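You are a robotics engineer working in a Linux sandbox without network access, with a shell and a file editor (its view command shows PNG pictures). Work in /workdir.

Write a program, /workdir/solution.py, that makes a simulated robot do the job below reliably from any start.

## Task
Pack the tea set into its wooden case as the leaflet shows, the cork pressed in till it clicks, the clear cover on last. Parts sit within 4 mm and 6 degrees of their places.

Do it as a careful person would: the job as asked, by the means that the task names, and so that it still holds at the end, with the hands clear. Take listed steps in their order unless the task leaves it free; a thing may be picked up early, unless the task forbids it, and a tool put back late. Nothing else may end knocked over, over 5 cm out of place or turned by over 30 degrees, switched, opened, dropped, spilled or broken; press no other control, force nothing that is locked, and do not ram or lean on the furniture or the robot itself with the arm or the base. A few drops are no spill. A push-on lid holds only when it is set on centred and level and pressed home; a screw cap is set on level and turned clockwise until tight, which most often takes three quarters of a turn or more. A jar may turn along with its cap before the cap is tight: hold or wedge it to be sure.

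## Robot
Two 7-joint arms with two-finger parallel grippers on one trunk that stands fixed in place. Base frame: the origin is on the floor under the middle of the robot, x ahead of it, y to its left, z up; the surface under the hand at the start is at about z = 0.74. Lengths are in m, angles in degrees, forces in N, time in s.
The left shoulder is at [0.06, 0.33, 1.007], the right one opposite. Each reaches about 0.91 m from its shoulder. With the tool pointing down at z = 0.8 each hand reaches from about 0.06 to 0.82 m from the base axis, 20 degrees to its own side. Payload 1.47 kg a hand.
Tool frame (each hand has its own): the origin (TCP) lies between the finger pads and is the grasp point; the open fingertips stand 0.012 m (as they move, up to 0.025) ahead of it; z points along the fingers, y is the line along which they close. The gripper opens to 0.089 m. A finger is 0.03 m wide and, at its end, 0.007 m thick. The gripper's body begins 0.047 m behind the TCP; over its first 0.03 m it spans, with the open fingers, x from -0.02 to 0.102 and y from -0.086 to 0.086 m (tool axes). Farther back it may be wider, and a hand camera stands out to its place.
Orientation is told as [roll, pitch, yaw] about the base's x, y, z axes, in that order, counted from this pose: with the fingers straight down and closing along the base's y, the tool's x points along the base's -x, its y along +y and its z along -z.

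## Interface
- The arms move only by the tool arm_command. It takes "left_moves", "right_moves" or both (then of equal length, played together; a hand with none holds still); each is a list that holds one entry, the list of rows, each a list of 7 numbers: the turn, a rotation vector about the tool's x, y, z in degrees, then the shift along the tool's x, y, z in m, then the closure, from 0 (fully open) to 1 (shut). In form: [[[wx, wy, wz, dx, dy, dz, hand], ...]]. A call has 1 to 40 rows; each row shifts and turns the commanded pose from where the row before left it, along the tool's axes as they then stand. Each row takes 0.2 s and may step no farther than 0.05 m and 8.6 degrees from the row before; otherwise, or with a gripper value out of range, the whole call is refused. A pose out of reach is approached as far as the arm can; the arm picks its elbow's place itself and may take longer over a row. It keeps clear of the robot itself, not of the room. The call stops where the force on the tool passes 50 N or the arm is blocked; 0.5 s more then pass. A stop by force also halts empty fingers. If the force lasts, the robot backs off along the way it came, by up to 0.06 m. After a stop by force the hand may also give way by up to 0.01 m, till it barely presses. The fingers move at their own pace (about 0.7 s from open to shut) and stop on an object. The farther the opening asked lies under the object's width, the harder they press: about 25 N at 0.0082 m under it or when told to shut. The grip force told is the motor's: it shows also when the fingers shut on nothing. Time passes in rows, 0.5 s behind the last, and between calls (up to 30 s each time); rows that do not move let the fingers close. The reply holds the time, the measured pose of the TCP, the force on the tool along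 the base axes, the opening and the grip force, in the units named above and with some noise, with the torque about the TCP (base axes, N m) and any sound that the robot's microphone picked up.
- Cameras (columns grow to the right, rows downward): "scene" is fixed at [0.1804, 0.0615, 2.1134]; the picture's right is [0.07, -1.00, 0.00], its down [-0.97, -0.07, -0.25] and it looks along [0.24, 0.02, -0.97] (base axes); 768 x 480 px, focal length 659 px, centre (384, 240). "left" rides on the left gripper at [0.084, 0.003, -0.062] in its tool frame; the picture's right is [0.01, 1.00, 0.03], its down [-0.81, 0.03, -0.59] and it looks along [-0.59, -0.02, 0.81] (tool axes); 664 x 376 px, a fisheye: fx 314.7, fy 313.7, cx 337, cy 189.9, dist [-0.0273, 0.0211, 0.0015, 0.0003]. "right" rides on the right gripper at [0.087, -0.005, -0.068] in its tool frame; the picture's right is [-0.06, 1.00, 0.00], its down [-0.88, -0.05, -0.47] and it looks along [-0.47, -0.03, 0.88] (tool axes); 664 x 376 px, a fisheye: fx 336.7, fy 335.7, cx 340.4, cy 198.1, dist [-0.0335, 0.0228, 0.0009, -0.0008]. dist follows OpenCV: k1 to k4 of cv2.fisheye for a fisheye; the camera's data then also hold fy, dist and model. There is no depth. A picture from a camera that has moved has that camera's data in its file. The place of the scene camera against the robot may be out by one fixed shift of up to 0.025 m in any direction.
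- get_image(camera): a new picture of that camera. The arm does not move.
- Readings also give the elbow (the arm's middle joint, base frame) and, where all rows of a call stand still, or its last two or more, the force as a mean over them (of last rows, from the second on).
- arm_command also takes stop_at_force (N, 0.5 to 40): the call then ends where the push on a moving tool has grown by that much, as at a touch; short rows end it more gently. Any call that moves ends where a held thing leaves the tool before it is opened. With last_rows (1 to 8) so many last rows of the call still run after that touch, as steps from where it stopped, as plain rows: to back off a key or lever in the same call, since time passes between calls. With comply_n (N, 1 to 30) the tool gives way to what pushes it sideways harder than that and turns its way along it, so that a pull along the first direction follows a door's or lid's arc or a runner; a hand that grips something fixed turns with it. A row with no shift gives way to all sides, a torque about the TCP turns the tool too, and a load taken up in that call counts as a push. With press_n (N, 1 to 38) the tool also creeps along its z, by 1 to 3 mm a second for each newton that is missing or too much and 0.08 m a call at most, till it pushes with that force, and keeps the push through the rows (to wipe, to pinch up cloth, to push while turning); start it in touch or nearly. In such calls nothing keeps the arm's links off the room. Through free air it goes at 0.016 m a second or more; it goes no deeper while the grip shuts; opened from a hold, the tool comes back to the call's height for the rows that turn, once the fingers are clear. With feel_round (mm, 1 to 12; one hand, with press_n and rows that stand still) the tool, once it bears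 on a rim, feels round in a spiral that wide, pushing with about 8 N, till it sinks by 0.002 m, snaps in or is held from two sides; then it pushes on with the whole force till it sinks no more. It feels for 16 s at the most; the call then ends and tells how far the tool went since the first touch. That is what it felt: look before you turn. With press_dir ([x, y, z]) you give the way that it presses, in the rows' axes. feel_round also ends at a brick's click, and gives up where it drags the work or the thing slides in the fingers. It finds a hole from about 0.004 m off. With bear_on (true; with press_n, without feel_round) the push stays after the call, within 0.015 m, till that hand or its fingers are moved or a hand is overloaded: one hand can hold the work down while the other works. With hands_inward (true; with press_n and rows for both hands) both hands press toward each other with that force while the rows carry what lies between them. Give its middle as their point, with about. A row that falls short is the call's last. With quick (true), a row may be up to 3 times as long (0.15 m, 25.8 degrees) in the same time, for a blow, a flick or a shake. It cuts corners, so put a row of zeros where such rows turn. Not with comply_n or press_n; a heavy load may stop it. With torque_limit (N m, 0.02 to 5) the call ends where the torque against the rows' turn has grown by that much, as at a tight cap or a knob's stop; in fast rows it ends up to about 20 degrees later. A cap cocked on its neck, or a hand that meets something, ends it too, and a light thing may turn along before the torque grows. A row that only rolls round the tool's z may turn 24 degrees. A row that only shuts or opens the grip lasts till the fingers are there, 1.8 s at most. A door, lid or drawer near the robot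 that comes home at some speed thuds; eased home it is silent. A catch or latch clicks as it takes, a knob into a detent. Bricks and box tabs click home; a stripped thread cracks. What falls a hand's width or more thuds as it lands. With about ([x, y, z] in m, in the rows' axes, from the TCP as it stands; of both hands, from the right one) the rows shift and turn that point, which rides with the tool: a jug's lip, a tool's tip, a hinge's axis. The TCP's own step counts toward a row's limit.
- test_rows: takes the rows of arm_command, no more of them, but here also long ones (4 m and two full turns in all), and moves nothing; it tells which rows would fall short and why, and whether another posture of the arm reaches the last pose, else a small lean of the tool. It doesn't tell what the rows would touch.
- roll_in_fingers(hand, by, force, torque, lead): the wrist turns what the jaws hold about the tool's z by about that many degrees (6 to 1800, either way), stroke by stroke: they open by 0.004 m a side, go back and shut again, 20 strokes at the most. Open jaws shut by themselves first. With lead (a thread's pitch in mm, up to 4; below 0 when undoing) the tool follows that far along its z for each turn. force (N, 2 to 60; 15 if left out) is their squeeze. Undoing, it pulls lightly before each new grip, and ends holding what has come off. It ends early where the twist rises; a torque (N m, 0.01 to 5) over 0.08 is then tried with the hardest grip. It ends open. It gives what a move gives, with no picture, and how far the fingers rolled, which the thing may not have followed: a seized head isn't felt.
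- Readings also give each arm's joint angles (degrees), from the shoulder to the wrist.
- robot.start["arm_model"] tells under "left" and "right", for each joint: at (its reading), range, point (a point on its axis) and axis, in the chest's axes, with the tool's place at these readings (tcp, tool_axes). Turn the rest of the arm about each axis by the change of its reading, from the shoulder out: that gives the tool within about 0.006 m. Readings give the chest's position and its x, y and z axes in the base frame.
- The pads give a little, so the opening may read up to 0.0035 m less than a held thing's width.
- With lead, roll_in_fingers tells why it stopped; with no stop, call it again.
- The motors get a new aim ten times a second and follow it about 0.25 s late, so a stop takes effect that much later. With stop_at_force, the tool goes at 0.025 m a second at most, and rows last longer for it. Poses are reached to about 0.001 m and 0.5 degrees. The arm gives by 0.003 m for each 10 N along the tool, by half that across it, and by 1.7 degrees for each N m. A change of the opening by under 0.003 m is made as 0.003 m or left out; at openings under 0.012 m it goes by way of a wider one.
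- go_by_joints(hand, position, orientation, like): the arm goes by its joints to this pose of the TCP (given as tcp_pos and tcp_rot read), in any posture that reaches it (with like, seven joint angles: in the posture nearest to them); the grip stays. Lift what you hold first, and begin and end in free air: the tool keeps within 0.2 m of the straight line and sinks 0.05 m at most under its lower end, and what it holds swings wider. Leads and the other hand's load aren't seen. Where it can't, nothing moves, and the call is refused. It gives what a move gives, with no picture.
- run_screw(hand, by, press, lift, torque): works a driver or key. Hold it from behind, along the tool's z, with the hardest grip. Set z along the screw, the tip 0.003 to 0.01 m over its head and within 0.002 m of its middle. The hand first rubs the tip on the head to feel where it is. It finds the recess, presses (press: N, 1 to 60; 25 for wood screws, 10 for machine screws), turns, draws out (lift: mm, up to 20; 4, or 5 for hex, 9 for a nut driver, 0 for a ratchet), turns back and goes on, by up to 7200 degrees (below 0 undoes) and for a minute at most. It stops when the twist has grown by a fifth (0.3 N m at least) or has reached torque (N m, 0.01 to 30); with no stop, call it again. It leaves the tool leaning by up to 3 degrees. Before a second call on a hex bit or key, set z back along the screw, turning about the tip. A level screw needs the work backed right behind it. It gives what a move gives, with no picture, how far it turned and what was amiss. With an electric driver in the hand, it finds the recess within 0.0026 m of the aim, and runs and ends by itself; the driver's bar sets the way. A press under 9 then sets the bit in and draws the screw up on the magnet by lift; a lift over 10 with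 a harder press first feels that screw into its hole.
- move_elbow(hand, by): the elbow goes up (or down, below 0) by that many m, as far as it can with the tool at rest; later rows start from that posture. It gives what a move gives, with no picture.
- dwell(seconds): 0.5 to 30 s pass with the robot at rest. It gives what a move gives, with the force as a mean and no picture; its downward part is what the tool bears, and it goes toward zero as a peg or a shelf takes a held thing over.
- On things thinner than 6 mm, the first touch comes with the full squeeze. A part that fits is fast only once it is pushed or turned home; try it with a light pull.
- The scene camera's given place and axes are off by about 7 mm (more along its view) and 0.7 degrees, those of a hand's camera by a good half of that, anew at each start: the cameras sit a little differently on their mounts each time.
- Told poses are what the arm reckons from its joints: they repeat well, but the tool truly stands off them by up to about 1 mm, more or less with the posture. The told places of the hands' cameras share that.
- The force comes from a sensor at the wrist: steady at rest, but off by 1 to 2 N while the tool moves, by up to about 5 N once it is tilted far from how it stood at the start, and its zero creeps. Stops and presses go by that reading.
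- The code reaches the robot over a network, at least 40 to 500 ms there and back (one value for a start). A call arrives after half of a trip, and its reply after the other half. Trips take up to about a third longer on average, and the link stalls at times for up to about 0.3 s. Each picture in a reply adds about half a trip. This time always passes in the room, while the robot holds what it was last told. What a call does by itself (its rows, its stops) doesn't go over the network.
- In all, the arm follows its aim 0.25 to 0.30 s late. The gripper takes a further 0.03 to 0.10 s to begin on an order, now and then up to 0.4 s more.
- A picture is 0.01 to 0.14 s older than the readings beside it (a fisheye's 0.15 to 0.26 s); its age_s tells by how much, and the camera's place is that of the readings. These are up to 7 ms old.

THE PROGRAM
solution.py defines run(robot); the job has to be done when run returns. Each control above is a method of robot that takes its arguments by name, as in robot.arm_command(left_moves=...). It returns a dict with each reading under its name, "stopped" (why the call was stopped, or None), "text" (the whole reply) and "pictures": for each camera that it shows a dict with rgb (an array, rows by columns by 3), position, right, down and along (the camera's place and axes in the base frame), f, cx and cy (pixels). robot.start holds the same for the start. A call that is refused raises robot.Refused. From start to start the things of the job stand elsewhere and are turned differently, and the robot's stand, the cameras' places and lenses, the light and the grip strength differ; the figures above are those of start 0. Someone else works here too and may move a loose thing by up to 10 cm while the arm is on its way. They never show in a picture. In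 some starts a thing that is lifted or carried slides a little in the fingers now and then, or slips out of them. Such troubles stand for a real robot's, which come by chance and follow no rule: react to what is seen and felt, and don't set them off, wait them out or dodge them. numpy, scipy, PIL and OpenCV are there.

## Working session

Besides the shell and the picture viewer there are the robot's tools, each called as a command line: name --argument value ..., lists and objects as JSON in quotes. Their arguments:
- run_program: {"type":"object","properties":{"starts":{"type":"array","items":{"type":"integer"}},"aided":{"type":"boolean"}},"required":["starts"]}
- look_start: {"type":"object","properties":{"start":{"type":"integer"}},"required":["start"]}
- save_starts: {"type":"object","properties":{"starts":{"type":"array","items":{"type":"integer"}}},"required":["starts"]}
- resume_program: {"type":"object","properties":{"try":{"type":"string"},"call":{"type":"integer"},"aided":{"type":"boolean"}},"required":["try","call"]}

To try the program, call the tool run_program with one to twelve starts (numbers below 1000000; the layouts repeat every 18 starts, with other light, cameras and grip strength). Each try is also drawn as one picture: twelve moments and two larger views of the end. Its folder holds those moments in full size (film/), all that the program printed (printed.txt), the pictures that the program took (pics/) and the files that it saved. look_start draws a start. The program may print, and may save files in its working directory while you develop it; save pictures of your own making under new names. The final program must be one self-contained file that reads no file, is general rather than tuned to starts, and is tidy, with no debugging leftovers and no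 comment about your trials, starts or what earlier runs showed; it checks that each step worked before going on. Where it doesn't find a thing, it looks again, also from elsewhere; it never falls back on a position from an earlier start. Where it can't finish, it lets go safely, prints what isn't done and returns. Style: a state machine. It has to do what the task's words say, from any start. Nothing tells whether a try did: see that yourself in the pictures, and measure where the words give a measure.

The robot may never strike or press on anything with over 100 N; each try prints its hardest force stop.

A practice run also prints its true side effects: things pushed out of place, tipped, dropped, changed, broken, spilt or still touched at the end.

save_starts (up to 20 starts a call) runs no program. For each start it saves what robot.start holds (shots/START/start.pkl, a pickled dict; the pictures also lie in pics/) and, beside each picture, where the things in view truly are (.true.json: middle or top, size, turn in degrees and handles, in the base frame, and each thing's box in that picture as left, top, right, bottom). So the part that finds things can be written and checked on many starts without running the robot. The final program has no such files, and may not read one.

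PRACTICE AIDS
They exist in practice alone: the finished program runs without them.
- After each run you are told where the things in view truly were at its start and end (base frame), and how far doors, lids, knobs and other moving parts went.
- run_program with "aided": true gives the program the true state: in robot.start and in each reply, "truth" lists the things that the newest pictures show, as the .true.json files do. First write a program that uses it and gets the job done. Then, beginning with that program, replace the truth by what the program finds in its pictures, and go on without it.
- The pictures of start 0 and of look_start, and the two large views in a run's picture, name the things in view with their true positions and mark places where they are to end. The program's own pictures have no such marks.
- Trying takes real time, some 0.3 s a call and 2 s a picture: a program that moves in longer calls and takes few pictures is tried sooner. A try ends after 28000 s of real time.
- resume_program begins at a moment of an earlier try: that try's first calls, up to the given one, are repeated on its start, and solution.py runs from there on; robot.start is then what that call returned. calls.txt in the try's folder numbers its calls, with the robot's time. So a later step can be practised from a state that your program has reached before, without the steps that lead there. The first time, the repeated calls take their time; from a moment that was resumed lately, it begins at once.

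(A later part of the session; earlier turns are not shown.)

View /workdir/my/sc0.png

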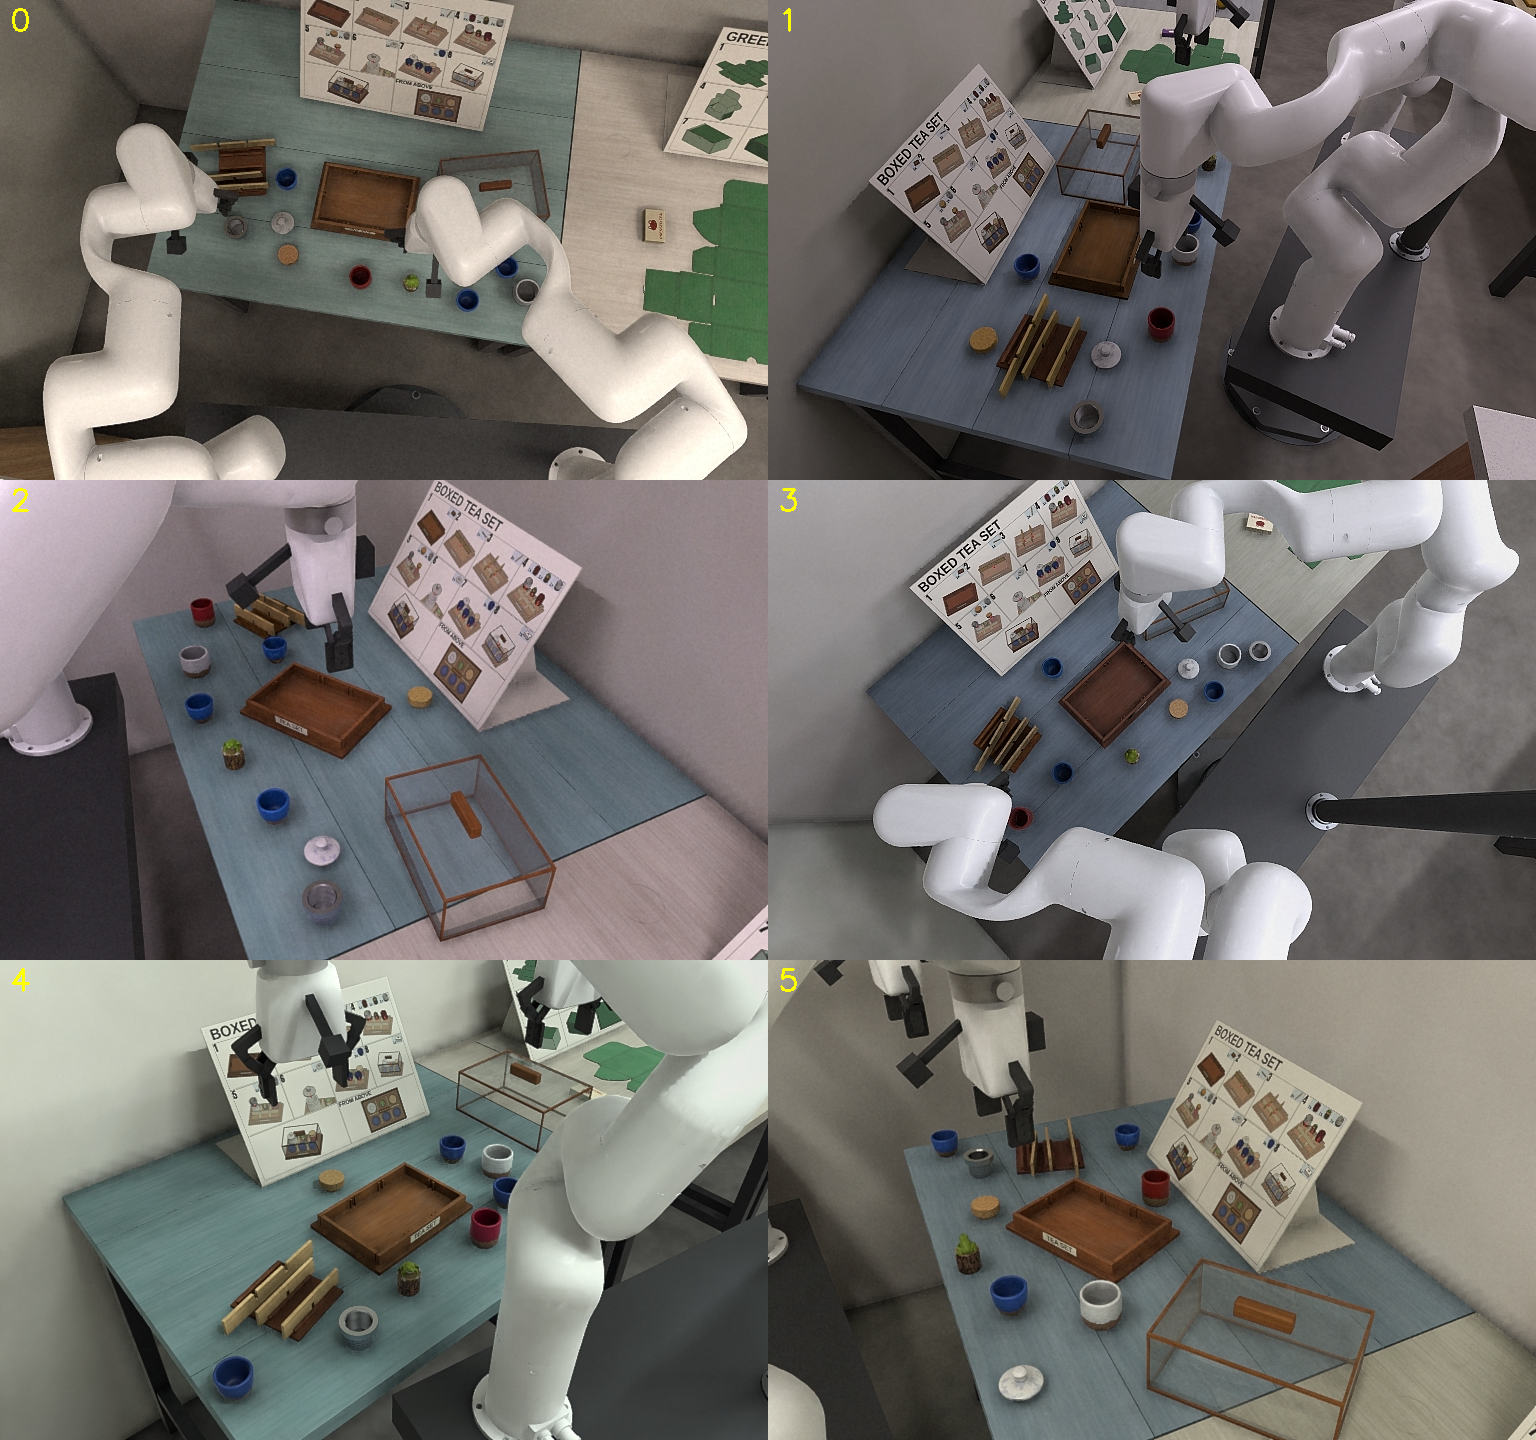

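View /workdir/my/sc1.png

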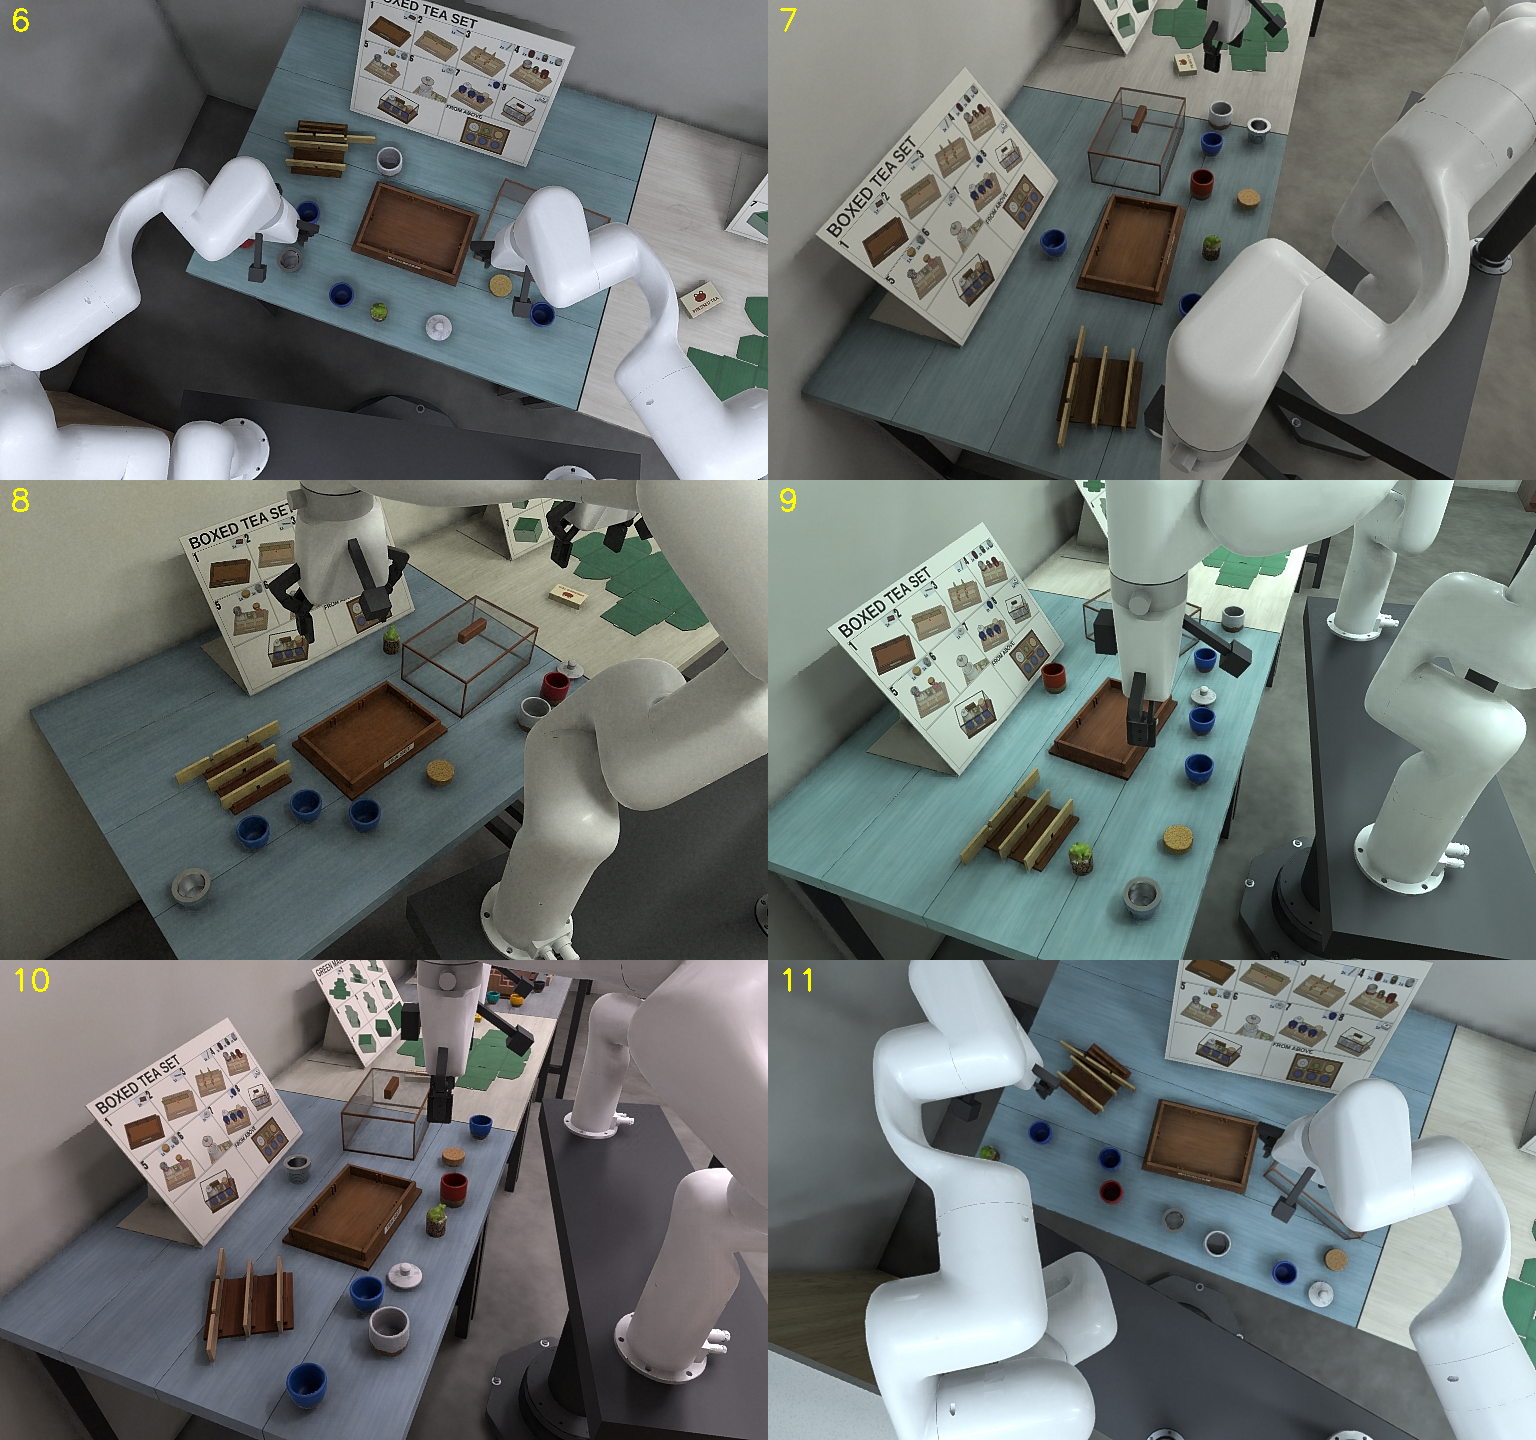

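View /workdir/my/sc2.png

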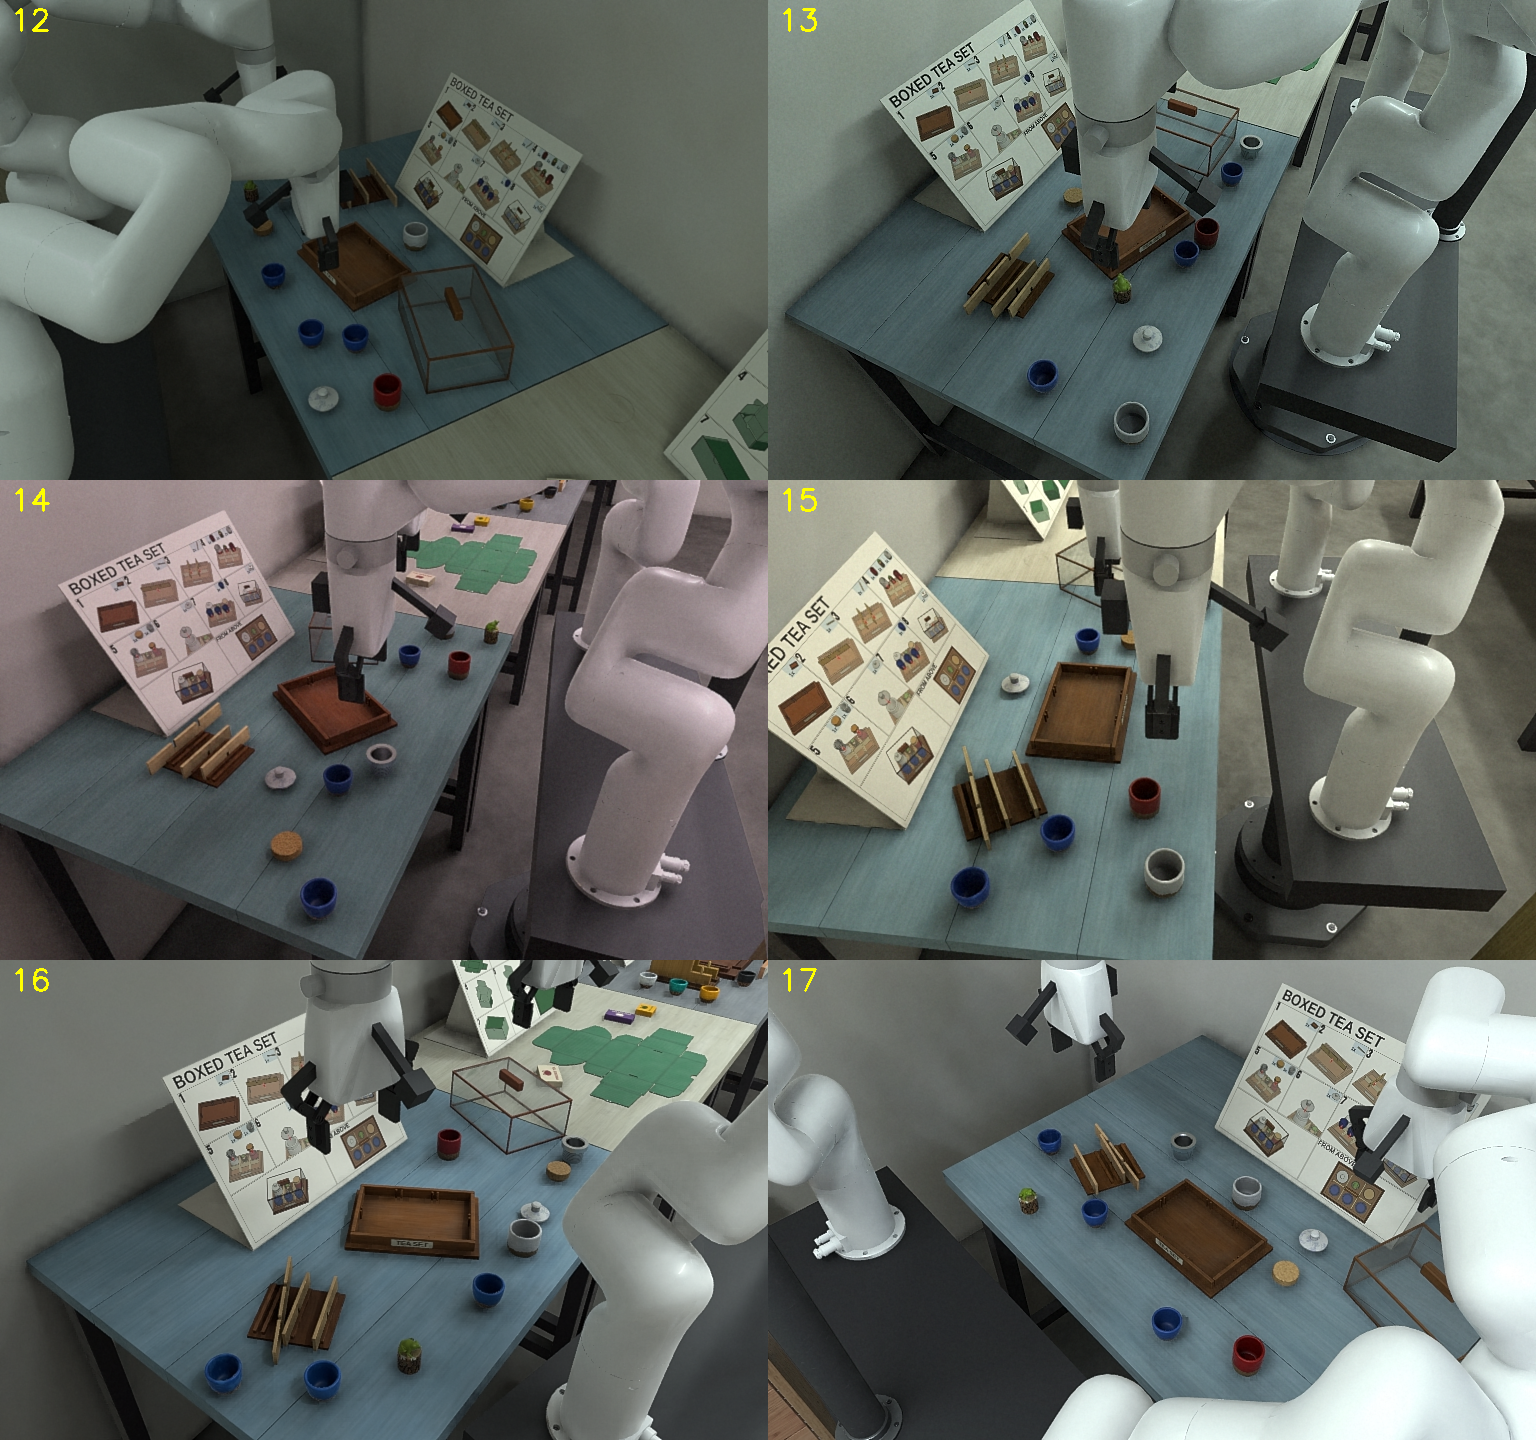

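```bash
cd /workdir; python3 -c "
import json,pickle,numpy as np
for i in range(18):
    t=json.load(open(f'shots/{i}/pics/000_scene.true.json'))['things']
    s=pickle.load(open(f'shots/{i}/start.pkl','rb'))
    d={a['name']:a for a in t}
    f=lambda n:(d[n]['centre'][:2],d[n]['yaw']) if n in d else None
    print(i,len(t),'case',f('tea set case'),d['tea set case']['size'][0],d['tea set case']['foot_top_z'][0],'cov',f('clear cover'),'rest',f('divider rest'),'leaf',f('leaflet'),'tilt',max(a['tilt'] for a in t))
    print('      L',s['left_tcp_pos'],s['left_tcp_rot'],'R',s['right_tcp_pos'],s['right_tcp_rot'],[ (p['f'],p['rgb'].shape[:2]) for p in s['pictures'].values()])
"
```

```text
0 15 case ([0.607, 0.131], -97.0) 0.218 0.74 cov ([0.63, -0.137], -81.0) rest ([0.664, 0.41], -83.0) leaf None tilt 0
      L [0.5025, 0.4114, 1.0115] [0.2, 0.2, -0.2] R [0.4629, -0.0065, 0.9794] [0.0, 0.0, 0.0] [(659.4, (480, 768)), (336.7, (376, 664)), (314.7, (376, 664))]
1 15 case ([0.515, 0.319], -77.0) 0.248 0.735 cov ([0.65, 0.081], -76.0) rest ([0.492, 0.591], -81.0) leaf None tilt 0
      L [0.3075, 0.4529, 0.9918] [0.0, 0.0, -0.1] R [0.4627, 0.0052, 1.0824] [0.0, 0.0, -0.1] [(475.4, (480, 768)), (348.6, (376, 664)), (358.9, (376, 664))]
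2 15 case ([0.483, 0.238], -52.0) 0.213 0.735 cov ([0.582, -0.131], 89.0) rest ([0.473, 0.558], -61.0) leaf None tilt 0
      L [0.3651, 0.5265, 1.0828] [0.0, 0.0, 0.0] R [0.4615, 0.0382, 1.0123] [0.1, -0.1, 0.0] [(639.4, (480, 768)), (351.1, (376, 664)), (348.9, (376, 664))]
3 16 case ([0.474, 0.1], -95.0) 0.237 0.741 cov ([0.528, -0.192], -115.0) rest ([0.599, 0.361], -84.0) leaf ([0.8, 0.037], -95.0) tilt 0
      L [0.4458, 0.4603, 1.0125] [0.0, 0.0, 0.0] R [0.4629, -0.0045, 1.0201] [0.0, -0.1, 0.0] [(443.8, (480, 768)), (349.0, (376, 664)), (350.6, (376, 664))]
4 15 case ([0.473, 0.282], -74.0) 0.238 0.746 cov ([0.634, -0.128], 11.0) rest ([0.385, 0.519], -61.0) leaf None tilt 0
      L [0.4137, 0.4465, 1.08] [0.0, 0.0, 0.1] R [0.3895, 0.0434, 1.0728] [0.0, 0.1, -0.3] [(636.8, (480, 768)), (321.2, (376, 664)), (328.8, (376, 664))]
5 15 case ([0.563, 0.075], -72.0) 0.246 0.739 cov ([0.584, -0.327], -60.0) rest ([0.617, 0.353], -112.0) leaf None tilt 0
      L [0.3732, 0.2735, 1.0877] [0.2, 0.0, 0.0] R [0.3881, -0.0527, 1.0509] [-0.1, 0.0, 0.1] [(659.4, (480, 768)), (327.7, (376, 664)), (329.8, (376, 664))]
6 15 case ([0.557, 0.035], -102.0) 0.239 0.737 cov ([0.566, -0.225], 75.0) rest ([0.724, 0.274], -88.0) leaf None tilt 0
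      L [0.4518, 0.2844, 0.9782] [-0.1, -0.2, 0.1] R [0.4414, -0.139, 1.0366] [0.0, 0.0, 0.0] [(659.4, (480, 768)), (344.1, (376, 664)), (353.3, (376, 664))]
7 16 case ([0.51, 0.341], -72.0) 0.236 0.743 cov ([0.643, 0.104], -74.0) rest ([0.398, 0.621], -65.0) leaf None tilt 0
      L [0.1898, 0.7092, 0.994] [0.0, 0.0, 0.0] R [0.5012, 0.0153, 1.0072] [0.0, 0.0, 0.1] [(529.9, (480, 768)), (345.9, (376, 664)), (316.2, (376, 664))]
8 15 case ([0.455, 0.384], -73.0) 0.227 0.747 cov ([0.537, 0.137], -70.0) rest ([0.472, 0.608], -77.0) leaf None tilt 0
      L [0.3761, 0.4556, 1.0858] [0.0, 0.0, 0.0] R [0.3855, 0.0664, 1.0807] [0.0, 0.0, 0.0] [(598.1, (480, 768)), (336.9, (376, 664)), (350.3, (376, 664))]
9 16 case ([0.536, 0.126], -104.0) 0.223 0.747 cov ([0.545, -0.177], 152.0) rest ([0.618, 0.382], -105.0) leaf ([0.837, 0.074], -98.0) tilt 0
      L [0.4265, 0.3807, 1.0244] [0.0, 0.0, 0.0] R [0.4618, -0.0341, 1.0377] [0.1, -0.1, -0.1] [(542.0, (480, 768)), (331.1, (376, 664)), (350.4, (376, 664))]
10 15 case ([0.562, 0.097], -107.0) 0.249 0.747 cov ([0.538, -0.238], 83.0) rest ([0.688, 0.341], -73.0) leaf None tilt 0
      L [0.409, 0.2179, 1.0751] [-0.1, 0.0, 0.0] R [0.3848, -0.0724, 1.0559] [0.0, 0.0, 0.0] [(535.1, (480, 768)), (351.3, (376, 664)), (320.3, (376, 664))]
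11 16 case ([0.475, 0.236], -74.0) 0.224 0.746 cov ([0.539, -0.026], 80.0) rest ([0.492, 0.508], -100.0) leaf ([0.759, 0.226], -73.0) tilt 0
      L [0.3605, 0.5206, 1.068] [0.0, 0.0, 0.1] R [0.4548, 0.0842, 1.0332] [0.0, 0.0, 0.1] [(508.0, (480, 768)), (335.9, (376, 664)), (347.6, (376, 664))]
12 15 case ([0.586, 0.223], -76.0) 0.221 0.747 cov ([0.676, -0.04], -99.0) rest ([0.685, 0.479], -90.0) leaf None tilt 0
      L [0.4712, 0.4343, 0.9918] [0.0, 0.0, 0.0] R [0.4623, 0.0244, 0.9934] [0.1, 0.0, 0.0] [(659.4, (480, 768)), (369.4, (376, 664)), (357.1, (376, 664))]
13 16 case ([0.487, 0.225], -117.0) 0.222 0.737 cov ([0.475, -0.062], -8.0) rest ([0.637, 0.433], -95.0) leaf ([0.818, 0.12], -98.0) tilt 0
      L [0.3712, 0.5073, 1.0847] [0.0, 0.0, 0.0] R [0.4615, 0.0377, 0.9885] [0.0, 0.0, 0.0] [(539.0, (480, 768)), (350.3, (376, 664)), (323.6, (376, 664))]
14 15 case ([0.563, 0.085], -41.0) 0.217 0.741 cov ([0.615, -0.182], 101.0) rest ([0.72, 0.275], -100.0) leaf None tilt 0
      L [0.4201, 0.3296, 1.0089] [0.0, 0.0, -0.1] R [0.4609, -0.0417, 1.015] [0.0, -0.2, -0.1] [(562.2, (480, 768)), (311.3, (376, 664)), (328.1, (376, 664))]
15 16 case ([0.504, 0.142], -93.0) 0.231 0.742 cov ([0.484, -0.272], -34.0) rest ([0.613, 0.348], -62.0) leaf ([0.825, 0.196], -93.0) tilt 0
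      L [0.3551, 0.4633, 1.0908] [0.0, 0.0, -0.1] R [0.4588, 0.061, 0.9861] [0.0, 0.0, -0.1] [(571.0, (480, 768)), (340.5, (376, 664)), (343.9, (376, 664))]
16 15 case ([0.49, 0.247], -136.0) 0.218 0.745 cov ([0.613, -0.126], 167.0) rest ([0.447, 0.516], -51.0) leaf None tilt 0
      L [0.3632, 0.4652, 1.093] [0.0, 0.0, 0.0] R [0.4622, 0.017, 1.0724] [0.0, 0.0, 0.0] [(659.4, (480, 768)), (360.0, (376, 664)), (347.6, (376, 664))]
17 16 case ([0.468, -0.073], -91.0) 0.212 0.748 cov ([0.607, -0.423], 76.0) rest ([0.462, 0.162], -109.0) leaf ([0.786, -0.109], -92.0) tilt 0
      L [0.3809, 0.0907, 1.077] [0.0, -0.1, 0.0] R [0.5585, -0.3262, 1.0116] [-0.1, 0.0, -0.1] [(659.4, (480, 768)), (352.2, (376, 664)), (355.2, (376, 664))]
```

look_start --start 15

```text
t: 0.0
left_tcp_pos: [0.3551, 0.4633, 1.0908]
left_tcp_rot: [0.0, 0.0, -0.1]
left_force: [0.0, 0.0, 0.0]
left_moment: [0.0, 0.0, 0.0]
left_grip_width: 0.0887
left_grasp_force: 0.1
left_joint angles: [-66.8, -35.9, 29.5, 123.6, 16.8, 88.7, 137.3]
left_elbow: [0.0311, 0.1961, 1.2709]
right_tcp_pos: [0.4588, 0.061, 0.9861]
right_tcp_rot: [0.0, 0.0, -0.1]
right_force: [0.0, 0.0, 0.0]
right_moment: [0.0, 0.0, 0.0]
right_grip_width: 0.0887
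right_grasp_force: 0.1
right_joint angles: [39.9, 16.6, 5.3, 92.7, -1.6, 70.7, -134.4]
right_elbow: [0.159, -0.24, 1.273]
chest position: [0.0, -0.0001, 1.007]
chest axes: [[1.0, -0.0005, 0.0], [0.0005, 1.0, 0.0], [0.0, 0.0, 1.0]]
pictures: runs/002_start15/pics/000_scene.png, runs/002_start15/pics/000_right.png, runs/002_start15/pics/000_left.png
```

```bash
cd /workdir; mkdir -p dev; cat > dev/base.py <<'EOF'
import numpy as np, cv2, json, pickle
from scipy.spatial.transform import Rotation as Rot
R0 = np.diag([-1.0, 1.0, -1.0])
def rpy2R(rpy): return Rot.from_euler('xyz', rpy, degrees=True).as_matrix() @ R0
class Bot:
    def __init__(s, robot):
        s.r = robot; s.last = robot.start
        s.cmd = {h: (np.array(robot.start[h+'_tcp_pos']), rpy2R(robot.start[h+'_tcp_rot'])) for h in ('left','right')}
        s.grip = {'left':0.0,'right':0.0}
    def pose(s,h): return np.array(s.last[h+'_tcp_pos']), rpy2R(s.last[h+'_tcp_rot'])
    def move(s,h,p,R=None,grip=None,step=0.045,turn=8,verbose=True,**kw):
        p0,Ra = s.pose(h)
        if R is None: R=Ra
        if grip is not None: s.grip[h]=grip
        p=np.array(p,float)
        rv=Rot.from_matrix(Ra.T@R).as_rotvec()
        n=max(1,int(np.ceil(max(np.linalg.norm(p-p0)/step,np.degrees(np.linalg.norm(rv))/turn))))
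        rows=[];Rc=Ra
        for i in range(n):
            rows.append([*np.degrees(rv/n),*(Rc.T@(p-p0)/n),s.grip[h]])
            Rc=Rc@Rot.from_rotvec(rv/n).as_matrix()
        rows=[[float(x) for x in r] for r in rows]
        for k in range(0,n,40):
            s.last=s.r.arm_command(**{h+'_moves':[rows[k:k+40]]},**kw)
        q,Rq=s.pose(h)
        if verbose: print(h,'to',p.round(4),'err',((q-p)*1000).round(1),np.degrees(Rot.from_matrix(Rq@R.T).as_rotvec()).round(2),s.last['stopped'],'t',s.last['t'],'F',s.last[h+'_force'],'w',s.last[h+'_grip_width'],list(s.last['pictures']))
        return s.last
EOF
cat dev/base.py > solution.py; cat >> solution.py <<'EOF'
def look_at(b,h,target,dist,pitch,yaw):
    pic=b.r.start['pictures'][h]
    p0=np.array(b.r.start[h+'_tcp_pos']);Ra=rpy2R(b.r.start[h+'_tcp_rot'])
    c=Ra.T@(pic['position']-p0); al=Ra.T@pic['along']; dn=Ra.T@pic['down']
    al=al-0.15*dn; al/=np.linalg.norm(al)
    R=rpy2R([0,pitch,yaw])
    p=np.array(target)-R@(c+al*dist)
    b.move(h,p,R)
    r=b.r.get_image(camera=h)
    return r
def run(robot):
    b=Bot(robot)
    T={}
    for a in robot.start['truth']: T.setdefault(a['name'],a)
    print(robot.start['truth'])
    leaf=np.array([0.825,0.196,0.875])
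    r=look_at(b,'right',leaf,0.30,-25,0)
    print(r['text']); print(r.keys()); print(b.last['text'])
    look_at(b,'right',leaf+[0.02,0.1,0.04],0.17,-25,0)
    look_at(b,'right',leaf+[0.02,-0.1,0.04],0.17,-25,0)
    look_at(b,'right',leaf+[-0.04,-0.1,-0.05],0.17,-20,0)
    look_at(b,'right',leaf+[-0.04,0.1,-0.05],0.17,-20,0)
    c=np.array(T['tea set case']['centre'])
    look_at(b,'right',c,0.2,0,0)
    look_at(b,'right',c,0.16,15,0)
    look_at(b,'right',c,0.15,-15,60)
    look_at(b,'right',T['clear cover']['centre'],0.25,0,0)
    b.move('right',[0.4,-0.3,1.05],rpy2R([0,0,0]))
    c=np.array(T['divider rest']['centre'])
    look_at(b,'left',c,0.17,0,28)
    look_at(b,'left',c,0.17,-25,28)
    look_at(b,'left',c,0.17,-15,-50)
    for n in ['white brewing mug','small red caddy','small blue cup']:
        b.move('left',b.pose('left')[0]+[0,0,0.05])
        look_at(b,'left',T[n]['centre'],0.15,-20,0)
    b.move('left',[0.36,0.46,1.05],rpy2R([0,0,0]))
    for n in ['steel infuser','white mug lid','cork stopper','tea frog']:
        b.move('right',b.pose('right')[0]*[1,1,0]+[0,0,0.95])
        b.move('right',np.array(T[n]['centre'])*[1,1,0]+[0,0,0.95])
        look_at(b,'right',T[n]['centre'],0.15,-20,0)
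EOF
```

```text
(no output)
```

run_program --starts '[15]' --aided true

```text
start 15: the program ran to its end; ended at 56 s after 51 calls; force stops 0; side effects: none; picture: runs/003_start15/film.png
truly, at the start (base frame, m): long divider middle [0.645, 0.354, 0.762], turned -65.0 degrees; short divider middle [0.573, 0.327, 0.762], turned -62.0 degrees; short divider middle [0.613, 0.348, 0.762], turned 118.0 degrees; small blue cup middle [0.606, 0.514, 0.763], turned 46.0 degrees; small blue cup middle [0.504, 0.421, 0.763], turned 70.0 degrees; small blue cup middle [0.521, -0.042, 0.763], turned -61.0 degrees; white brewing mug middle [0.347, 0.476, 0.765], turned -10.0 degrees; steel infuser middle [0.287, -0.221, 0.762], turned 75.0 degrees; white mug lid middle [0.646, 0.078, 0.758], turned 90.0 degrees; small red caddy middle [0.382, 0.351, 0.767], turned 61.0 degrees; tea frog middle [0.324, -0.067, 0.77], turned 39.0 degrees; clear cover middle [0.484, -0.272, 0.799], turned -34.0 degrees; cork stopper middle [0.433, -0.067, 0.753], turned -130.0 degrees; tea set case middle [0.504, 0.142, 0.758], turned -93.0 degrees; divider rest middle [0.613, 0.348, 0.749], turned -62.0 degrees; leaflet middle [0.825, 0.196, 0.875], turned -93.0 degrees
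truly, at the end (base frame, m): long divider middle [0.645, 0.354, 0.762], turned -65.0 degrees; short divider middle [0.573, 0.327, 0.762], turned -62.0 degrees; short divider middle [0.613, 0.348, 0.762], turned 118.0 degrees; small blue cup middle [0.606, 0.514, 0.763], turned 46.0 degrees; small blue cup middle [0.504, 0.421, 0.763], turned 70.0 degrees; small blue cup middle [0.521, -0.042, 0.763], turned -61.0 degrees; white brewing mug middle [0.347, 0.476, 0.765], turned -10.0 degrees; steel infuser middle [0.287, -0.221, 0.762], turned 75.0 degrees; white mug lid middle [0.642, 0.004, 0.758], turned 92.0 degrees; small red caddy middle [0.382, 0.351, 0.767], turned 61.0 degrees; tea frog middle [0.324, -0.067, 0.77], turned 39.0 degrees; clear cover middle [0.484, -0.272, 0.799], turned -34.0 degrees; cork stopper middle [0.433, -0.067, 0.753], turned -130.0 degrees; tea set case middle [0.504, 0.142, 0.758], turned -93.0 degrees; divider rest middle [0.613, 0.348, 0.749], turned -62.0 degrees; green mailer left inner wall middle [0.382, -0.498, 0.744], turned to -0.0 degrees (shut 90.0, open 0.0)
truly, parts that move: green mailer left inner wall turns from 90 (shut) to 0 (open) degrees: -0 at the start, -0 to -0 on the way, -0 at the end; green mailer left back ear turns from 90 (shut) to 0 (open) degrees: 0 at the start, 0 to 0 on the way, 0 at the end; green mailer left wall top turns from 90 (shut) to 0 (open) degrees: -0 at the start, -0 to -0 on the way, -0 at the end
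.3675 0.8436] err [-0.6  1.  -0.6] [ 0.14 -0.04  0.1 ] None t 19.9 F [-0.1, -0.1, -0.1] w 0.0887 []
left to [0.608  0.347  0.8511] err [0.5 1.  0.6] [-0.21  0.   -0.18] None t 21.5 F [0.3, -0.1, -0.5] w 0.0887 []
left to [0.6225 0.339  0.8504] err [ 0.6 -0.2  0.3] [ 0.22  0.05 -0.17] None t 24.2 F [-0.1, -0.1, 0.2] w 0.0887 []
left to [0.6231 0.3388 0.9007] err [-0.4 -1.6 -0.8] [0.  0.  0.2] None t 26.2 F [-0.3, -0.2, 0.2] w 0.0887 []
left to [0.3635 0.4769 0.8515] err [-0.6 -0.2 -0.2] [-0.19 -0.1   0.23] None t 28.5 F [-0.1, -0.7, -0.1] w 0.0887 []
left to [0.3629 0.4767 0.9013] err [ 0.1 -0.2  0.5] [ 0.09  0.   -0.07] None t 29.6 F [0.2, -0.3, 0.0] w 0.0887 []
left to [0.3985 0.3519 0.8535] err [ 0.  -0.1 -0.6] [ 0.   0.1 -0.3] None t 31.2 F [0.0, 0.0, 0.1] w 0.0887 []
left to [0.3985 0.3518 0.9029] err [0.1 0.3 0.8] [-0.  -0.1  0. ] None t 32.4 F [0.2, -0.2, -0.2] w 0.0887 []
left to [0.6225 0.5149 0.8495] err [-0.4  1.3 -0.6] [-0.09  0.3   0.07] None t 34.4 F [0.1, -0.2, -0.1] w 0.0887 []
left to [0.36 0.46 1.05] err [-0.3 -1.1 -0.5] [ 0.1 -0.3  0.3] None t 37.6 F [-0.1, 0.0, -0.1] w 0.0887 []
right to [ 0.4    -0.2995  0.95  ] err [ 0.4  0.2 -0.6] [0.  0.2 0. ] None t 38.8 F [0.0, 0.2, -0.1] w 0.0887 []
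right to [ 0.287 -0.221  0.95 ] err [-0.2  0.6 -0.1] [-0.1 -0.2  0. ] None t 40.4 F [0.1, 0.2, 0.0] w 0.0887 []
right to [ 0.2827 -0.2299  0.8403] err [ 1.3  2.4 24.8] [ 0.21  4.7  -0.34] None t 41.6 F [0.2, 0.4, -0.1] w 0.0887 []
right to [ 0.284  -0.2275  0.95  ] err [-1.3  0.3 -0.6] [-0.  -0.1  0.1] None t 42.8 F [0.3, 0.4, 0.0] w 0.0887 []
right to [0.646 0.078 0.95 ] err [ 1.  -0.2  0.6] [-0.1   0.1  -0.03] None t 45.6 F [0.3, 0.5, 0.4] w 0.0887 []
right to [0.6417 0.0691 0.8363] err [-0.3  0.7 -0.4] [ 0.09 -0.1   0.03] None t 47.0 F [-0.1, 0.2, -0.1] w 0.0887 []
right to [0.6414 0.0698 0.95  ] err [-0.1 -0.3 -0.5] [-0.09 -0.   -0.03] None t 48.4 F [0.2, 0.4, -0.6] w 0.0887 []
right to [ 0.433 -0.067  0.95 ] err [0.2 0.  0.2] [ 0.19 -0.1   0.17] None t 50.4 F [0.4, 0.2, -0.1] w 0.0887 []
right to [ 0.4287 -0.0759  0.8313] err [ 0.3 -0.8 -0.1] [-0.28  0.1  -0.1 ] None t 51.6 F [0.3, 0.3, -0.1] w 0.0887 []
right to [ 0.429  -0.0767  0.95  ] err [0.2 0.1 0. ] [ 0.28 -0.1   0.  ] None t 53.0 F [0.2, 0.3, 0.2] w 0.0887 []
right to [ 0.324 -0.067  0.95 ] err [-0.4 -0.5  0.4] [-0.09 -0.1   0.07] None t 54.2 F [0.4, 0.1, 0.1] w 0.0887 []
right to [ 0.3197 -0.0759  0.8483] err [-0.4  0.5 -0.3] [-0.28  0.1  -0.2 ] None t 55.4 F [0.1, 0.2, -0.1] w 0.0887 []
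```

```bash
cd /workdir; ls runs/003_start15 runs/003_start15/pics; sed -n 2,60p runs/003_start15/printed.txt | cut -c1-400; head -5 runs/003_start15/calls.txt
```

```text
runs/003_start15:
calls.txt
film
film.png
pics
printed.txt
solution.py

runs/003_start15/pics:
000_left.json
000_left.png
000_right.json
000_right.png
000_scene.json
000_scene.png
002_right.json
002_right.png
004_right.json
004_right.png
006_right.json
006_right.png
008_right.json
008_right.png
011_right.json
011_right.png
013_right.json
013_right.png
015_right.json
015_right.png
018_right.json
018_right.png
020_right.json
020_right.png
024_left.json
024_left.png
026_left.json
026_left.png
028_left.json
028_left.png
032_left.json
032_left.png
036_left.json
036_left.png
039_left.json
039_left.png
045_right.json
045_right.png
050_right.json
050_right.png
055_right.json
055_right.png
060_right.json
060_right.png
right to [0.6993 0.1826 1.0494] err [-83.6 -42.  -22.1] [ 0.01  8.5  -0.2 ] None t 1.8 F [0.2, -0.1, -0.2] w 0.0887 []
taken
dict_keys(['stopped', 'text', 'taken', 'truth', 'pictures'])
t: 1.8
left_tcp_pos: [0.3551, 0.4633, 1.0908]
left_tcp_rot: [0.0, 0.0, -0.1]
left_force: [0.1, 0.1, -0.1]
left_moment: [-0.02, 0.01, 0.0]
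left_grip_width: 0.0887
left_grasp_force: 0.1
left_joint angles: [-66.8, -35.9, 29.5, 123.6, 16.8, 88.7, 137.4]
left_elbow: [0.0311, 0.1961, 1.2709]
right_tcp_pos: [0.6157, 0.1406, 1.0273]
right_tcp_rot: [0.0, -16.5, -0.2]
right_force: [0.2, -0.1, -0.2]
right_moment: [0.01, 0.03, 0.0]
right_grip_width: 0.0887
right_grasp_force: 0.0
right_joint angles: [43.8, 60.2, 1.8, 18.9, -13.0, 89.1, -136.5]
right_elbow: [0.2609, -0.135, 1.1071]
right hand out of reach, approached as far as the arm can: row 5 (row 5: the arm is stretched; short by 0.017 m and 1.0 degrees)
right joints allow a turn about the tool's z of: [320.0, -40.0]
chest position: [0.0, -0.0001, 1.007]
chest axes: [[1.0, 0.0, 0.0], [0.0, 1.0, 0.0], [0.0, 0.0, 1.0]]
right to [0.8186 0.2865 1.0055] err [-202.3 -145.7   21.7] [ 0.01  8.5  -0.2 ] None t 2.7 F [0.0, 0.1, 0.0] w 0.0887 []
right to [0.8186 0.0865 1.0055] err [-199.4   53.1   20.2] [ 0.2   8.4  -0.13] None t 3.7 F [0.1, 0.1, 0.1] w 0.0887 []
right to [0.7666 0.0865 0.9175] err [-133.    47.    98.1] [0.19 2.9  0.16] None t 4.6 F [0.2, -0.1, -0.1] w 0.0887 []
right to [0.7666 0.2865 0.9175] err [-132.8 -151.9   96.4] [0.19 2.8  0.16] None t 5.7 F [0.2, 0.1, -0.1] w 0.0887 []
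right to [0.5058 0.1316 0.8784] err [ 0.  -0.1  0.5] [ 0.2 -0.3 -0.1] None t 7.6 F [-0.1, -0.2, 0.2] w 0.0887 []
right to [0.5437 0.1328 0.8345] err [-0.9 -0.  -1.5] [-0.19  0.3   0.05] None t 9.1 F [0.2, 0.6, -0.2] w 0.0887 []
right to [0.513  0.1398 0.8364] err [ 0.3 -0.1  0.3] [-0.22  0.02 -0.03] None t 11.8 F [-0.1, 0.3, -0.1] w 0.0887 []
right to [ 0.4648 -0.2839  0.9648] err [ 0.4 -0.6 -1. ] [ 0.2 -0.2  0.4] None t 15.0 F [0.1, 0.3, 0.0] w 0.0887 []
right to [ 0.4  -0.3   1.05] err [-0.1  0.8  0.6] [-0.2  0.1 -0.1] None t 16.5 F [0.1, 0.7, 0.0] w 0.0887 []
left to [0.6465 0.3675 0.8436] err [-0.6  1.  -0.6] [ 0.14 -0.04  0.1 ] None t 19.9 F [-0.1, -0.1, -0.1] w 0.0887 []
left to [0.608  0.347  0.8511] err [0.5 1.  0.6] [-0.21  0.   -0.18] None t 21.5 F [0.3, -0.1, -0.5] w 0.0887 []
left to [0.6225 0.339  0.8504] err [ 0.6 -0.2  0.3] [ 0.22  0.05 -0.17] None t 24.2 F [-0.1, -0.1, 0.2] w 0.0887 []
left to [0.6231 0.3388 0.9007] err [-0.4 -1.6 -0.8] [0.  0.  0.2] None t 26.2 F [-0.3, -0.2, 0.2] w 0.0887 []
left to [0.3635 0.4769 0.8515] err [-0.6 -0.2 -0.2] [-0.19 -0.1   0.23] None t 28.5 F [-0.1, -0.7, -0.1] w 0.0887 []
left to [0.3629 0.4767 0.9013] err [ 0.1 -0.2  0.5] [ 0.09  0.   -0.07] None t 29.6 F [0.2, -0.3, 0.0] w 0.0887 []
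left to [0.3985 0.3519 0.8535] err [ 0.  -0.1 -0.6] [ 0.   0.1 -0.3] None t 31.2 F [0.0, 0.0, 0.1] w 0.0887 []
left to [0.3985 0.3518 0.9029] err [0.1 0.3 0.8] [-0.  -0.1  0. ] None t 32.4 F [0.2, -0.2, -0.2] w 0.0887 []
left to [0.6225 0.5149 0.8495] err [-0.4  1.3 -0.6] [-0.09  0.3   0.07] None t 34.4 F [0.1, -0.2, -0.1] w 0.0887 []
left to [0.36 0.46 1.05] err [-0.3 -1.1 -0.5] [ 0.1 -0.3  0.3] None t 37.6 F [-0.1, 0.0, -0.1] w 0.0887 []
right to [ 0.4    -0.2995  0.95  ] err [ 0.4  0.2 -0.6] [0.  0.2 0. ] None t 38.8 F [0.0, 0.2, -0.1] w 0.0887 []
right to [ 0.287 -0.221  0.95 ] err [-0.2  0.6 -0.1] [-0.1 -0.2  0. ] None t 40.4 F [0.1, 0.2, 0.0] w 0.0887 []
right to [ 0.2827 -0.2299  0.8403] err [ 1.3  2.4 24.8] [ 0.21  4.7  -0.34] None t 41.6 F [0.2, 0.4, -0.1] w 0.0887 []
right to [ 0.284  -0.2275  0.95  ] err [-1.3  0.3 -0.6] [-0.  -0.1  0.1] None t 42.8 F [0.3, 0.4, 0.0] w 0.0887 []
right to [0.646 0.078 0.95 ] err [ 1.  -0.2  0.6] [-0.1   0.1  -0.03] None t 45.6 F [0.3, 0.5, 0.4] w 0.0887 []
right to [0.6417 0.0691 0.8363] err [-0.3  0.7 -0.4] [ 0.09 -0.1   0.03] None t 47.0 F [-0.1, 0.2, -0.1] w 0.0887 []
right to [0.6414 0.0698 0.95  ] err [-0.1 -0.3 -0.5] [-0.09 -0.   -0.03] None t 48.4 F [0.2, 0.4, -0.6] w 0.0887 []
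right to [ 0.433 -0.067  0.95 ] err [0.2 0.  0.2] [ 0.19 -0.1   0.17] None t 50.4 F [0.4, 0.2, -0.1] w 0.0887 []
right to [ 0.4287 -0.0759  0.8313] err [ 0.3 -0.8 -0.1] [-0.28  0.1  -0.1 ] None t 51.6 F [0.3, 0.3, -0.1] w 0.0887 []
right to [ 0.429  -0.0767  0.95  ] err [0.2 0.1 0. ] [ 0.28 -0.1   0.  ] None t 53.0 F [0.2, 0.3, 0.2] w 0.0887 []
right to [ 0.324 -0.067  0.95 ] err [-0.4 -0.5  0.4] [-0.09 -0.1   0.07] None t 54.2 F [0.4, 0.1, 0.1] w 0.0887 []
right to [ 0.3197 -0.0759  0.8483] err [-0.4  0.5 -0.3] [-0.28  0.1  -0.2 ] None t 55.4 F [0.1, 0.2, -0.1] w 0.0887 []
1 1.8 s arm_command
2 1.8 s get_image
3 2.7 s arm_command
4 2.8 s get_image
5 3.7 s arm_command
```

View /workdir/runs/002_start15/pics/000_scene.png

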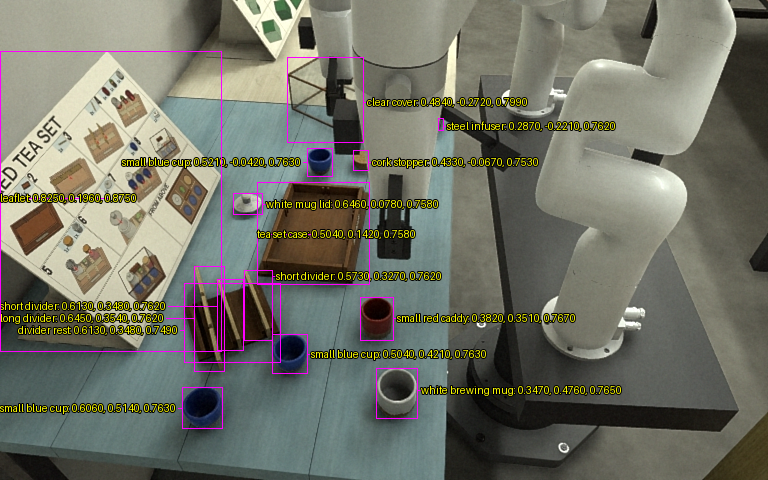

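```bash
cd /workdir; cat > dev/mont.py <<'EOF'
import sys,cv2,numpy as np
def mont(out,files,cols=2,scale=1.0,rot=True,gamma=1.0):
    ims=[]
    for f in files:
        im=cv2.imread(f) if isinstance(f,str) else f
        if rot: im=im[::-1,::-1].copy()
        if scale!=1: im=cv2.resize(im,None,fx=scale,fy=scale,interpolation=cv2.INTER_CUBIC if scale>1 else cv2.INTER_AREA)
        if gamma!=1: im=(255*(im/255.)**gamma).astype(np.uint8)
        if isinstance(f,str): cv2.putText(im,f.split('/')[-1][:-4],(4,14),0,0.45,(0,255,255),1)
        ims.append(im)
    h=max(i.shape[0] for i in ims);w=max(i.shape[1] for i in ims)
    ims=[cv2.copyMakeBorder(i,0,h-i.shape[0],0,w-i.shape[1],cv2.BORDER_CONSTANT) for i in ims]
    while len(ims)%cols: ims.append(np.zeros_like(ims[0]))
    cv2.imwrite(out,np.vstack([np.hstack(ims[i:i+cols]) for i in range(0,len(ims),cols)]))
if __name__=='__main__':
    mont(sys.argv[1],sys.argv[4:],int(sys.argv[2]),float(sys.argv[3]),gamma=0.8)
EOF
P=runs/003_start15/pics; python3 dev/mont.py my/a.png 1 2.2 $P/008_right.png;  python3 dev/mont.py my/b.png 2 1.2 $P/013_right.png $P/015_right.png $P/018_right.png $P/020_right.png $P/024_left.png $P/026_left.png
```

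```text
(no output)
```

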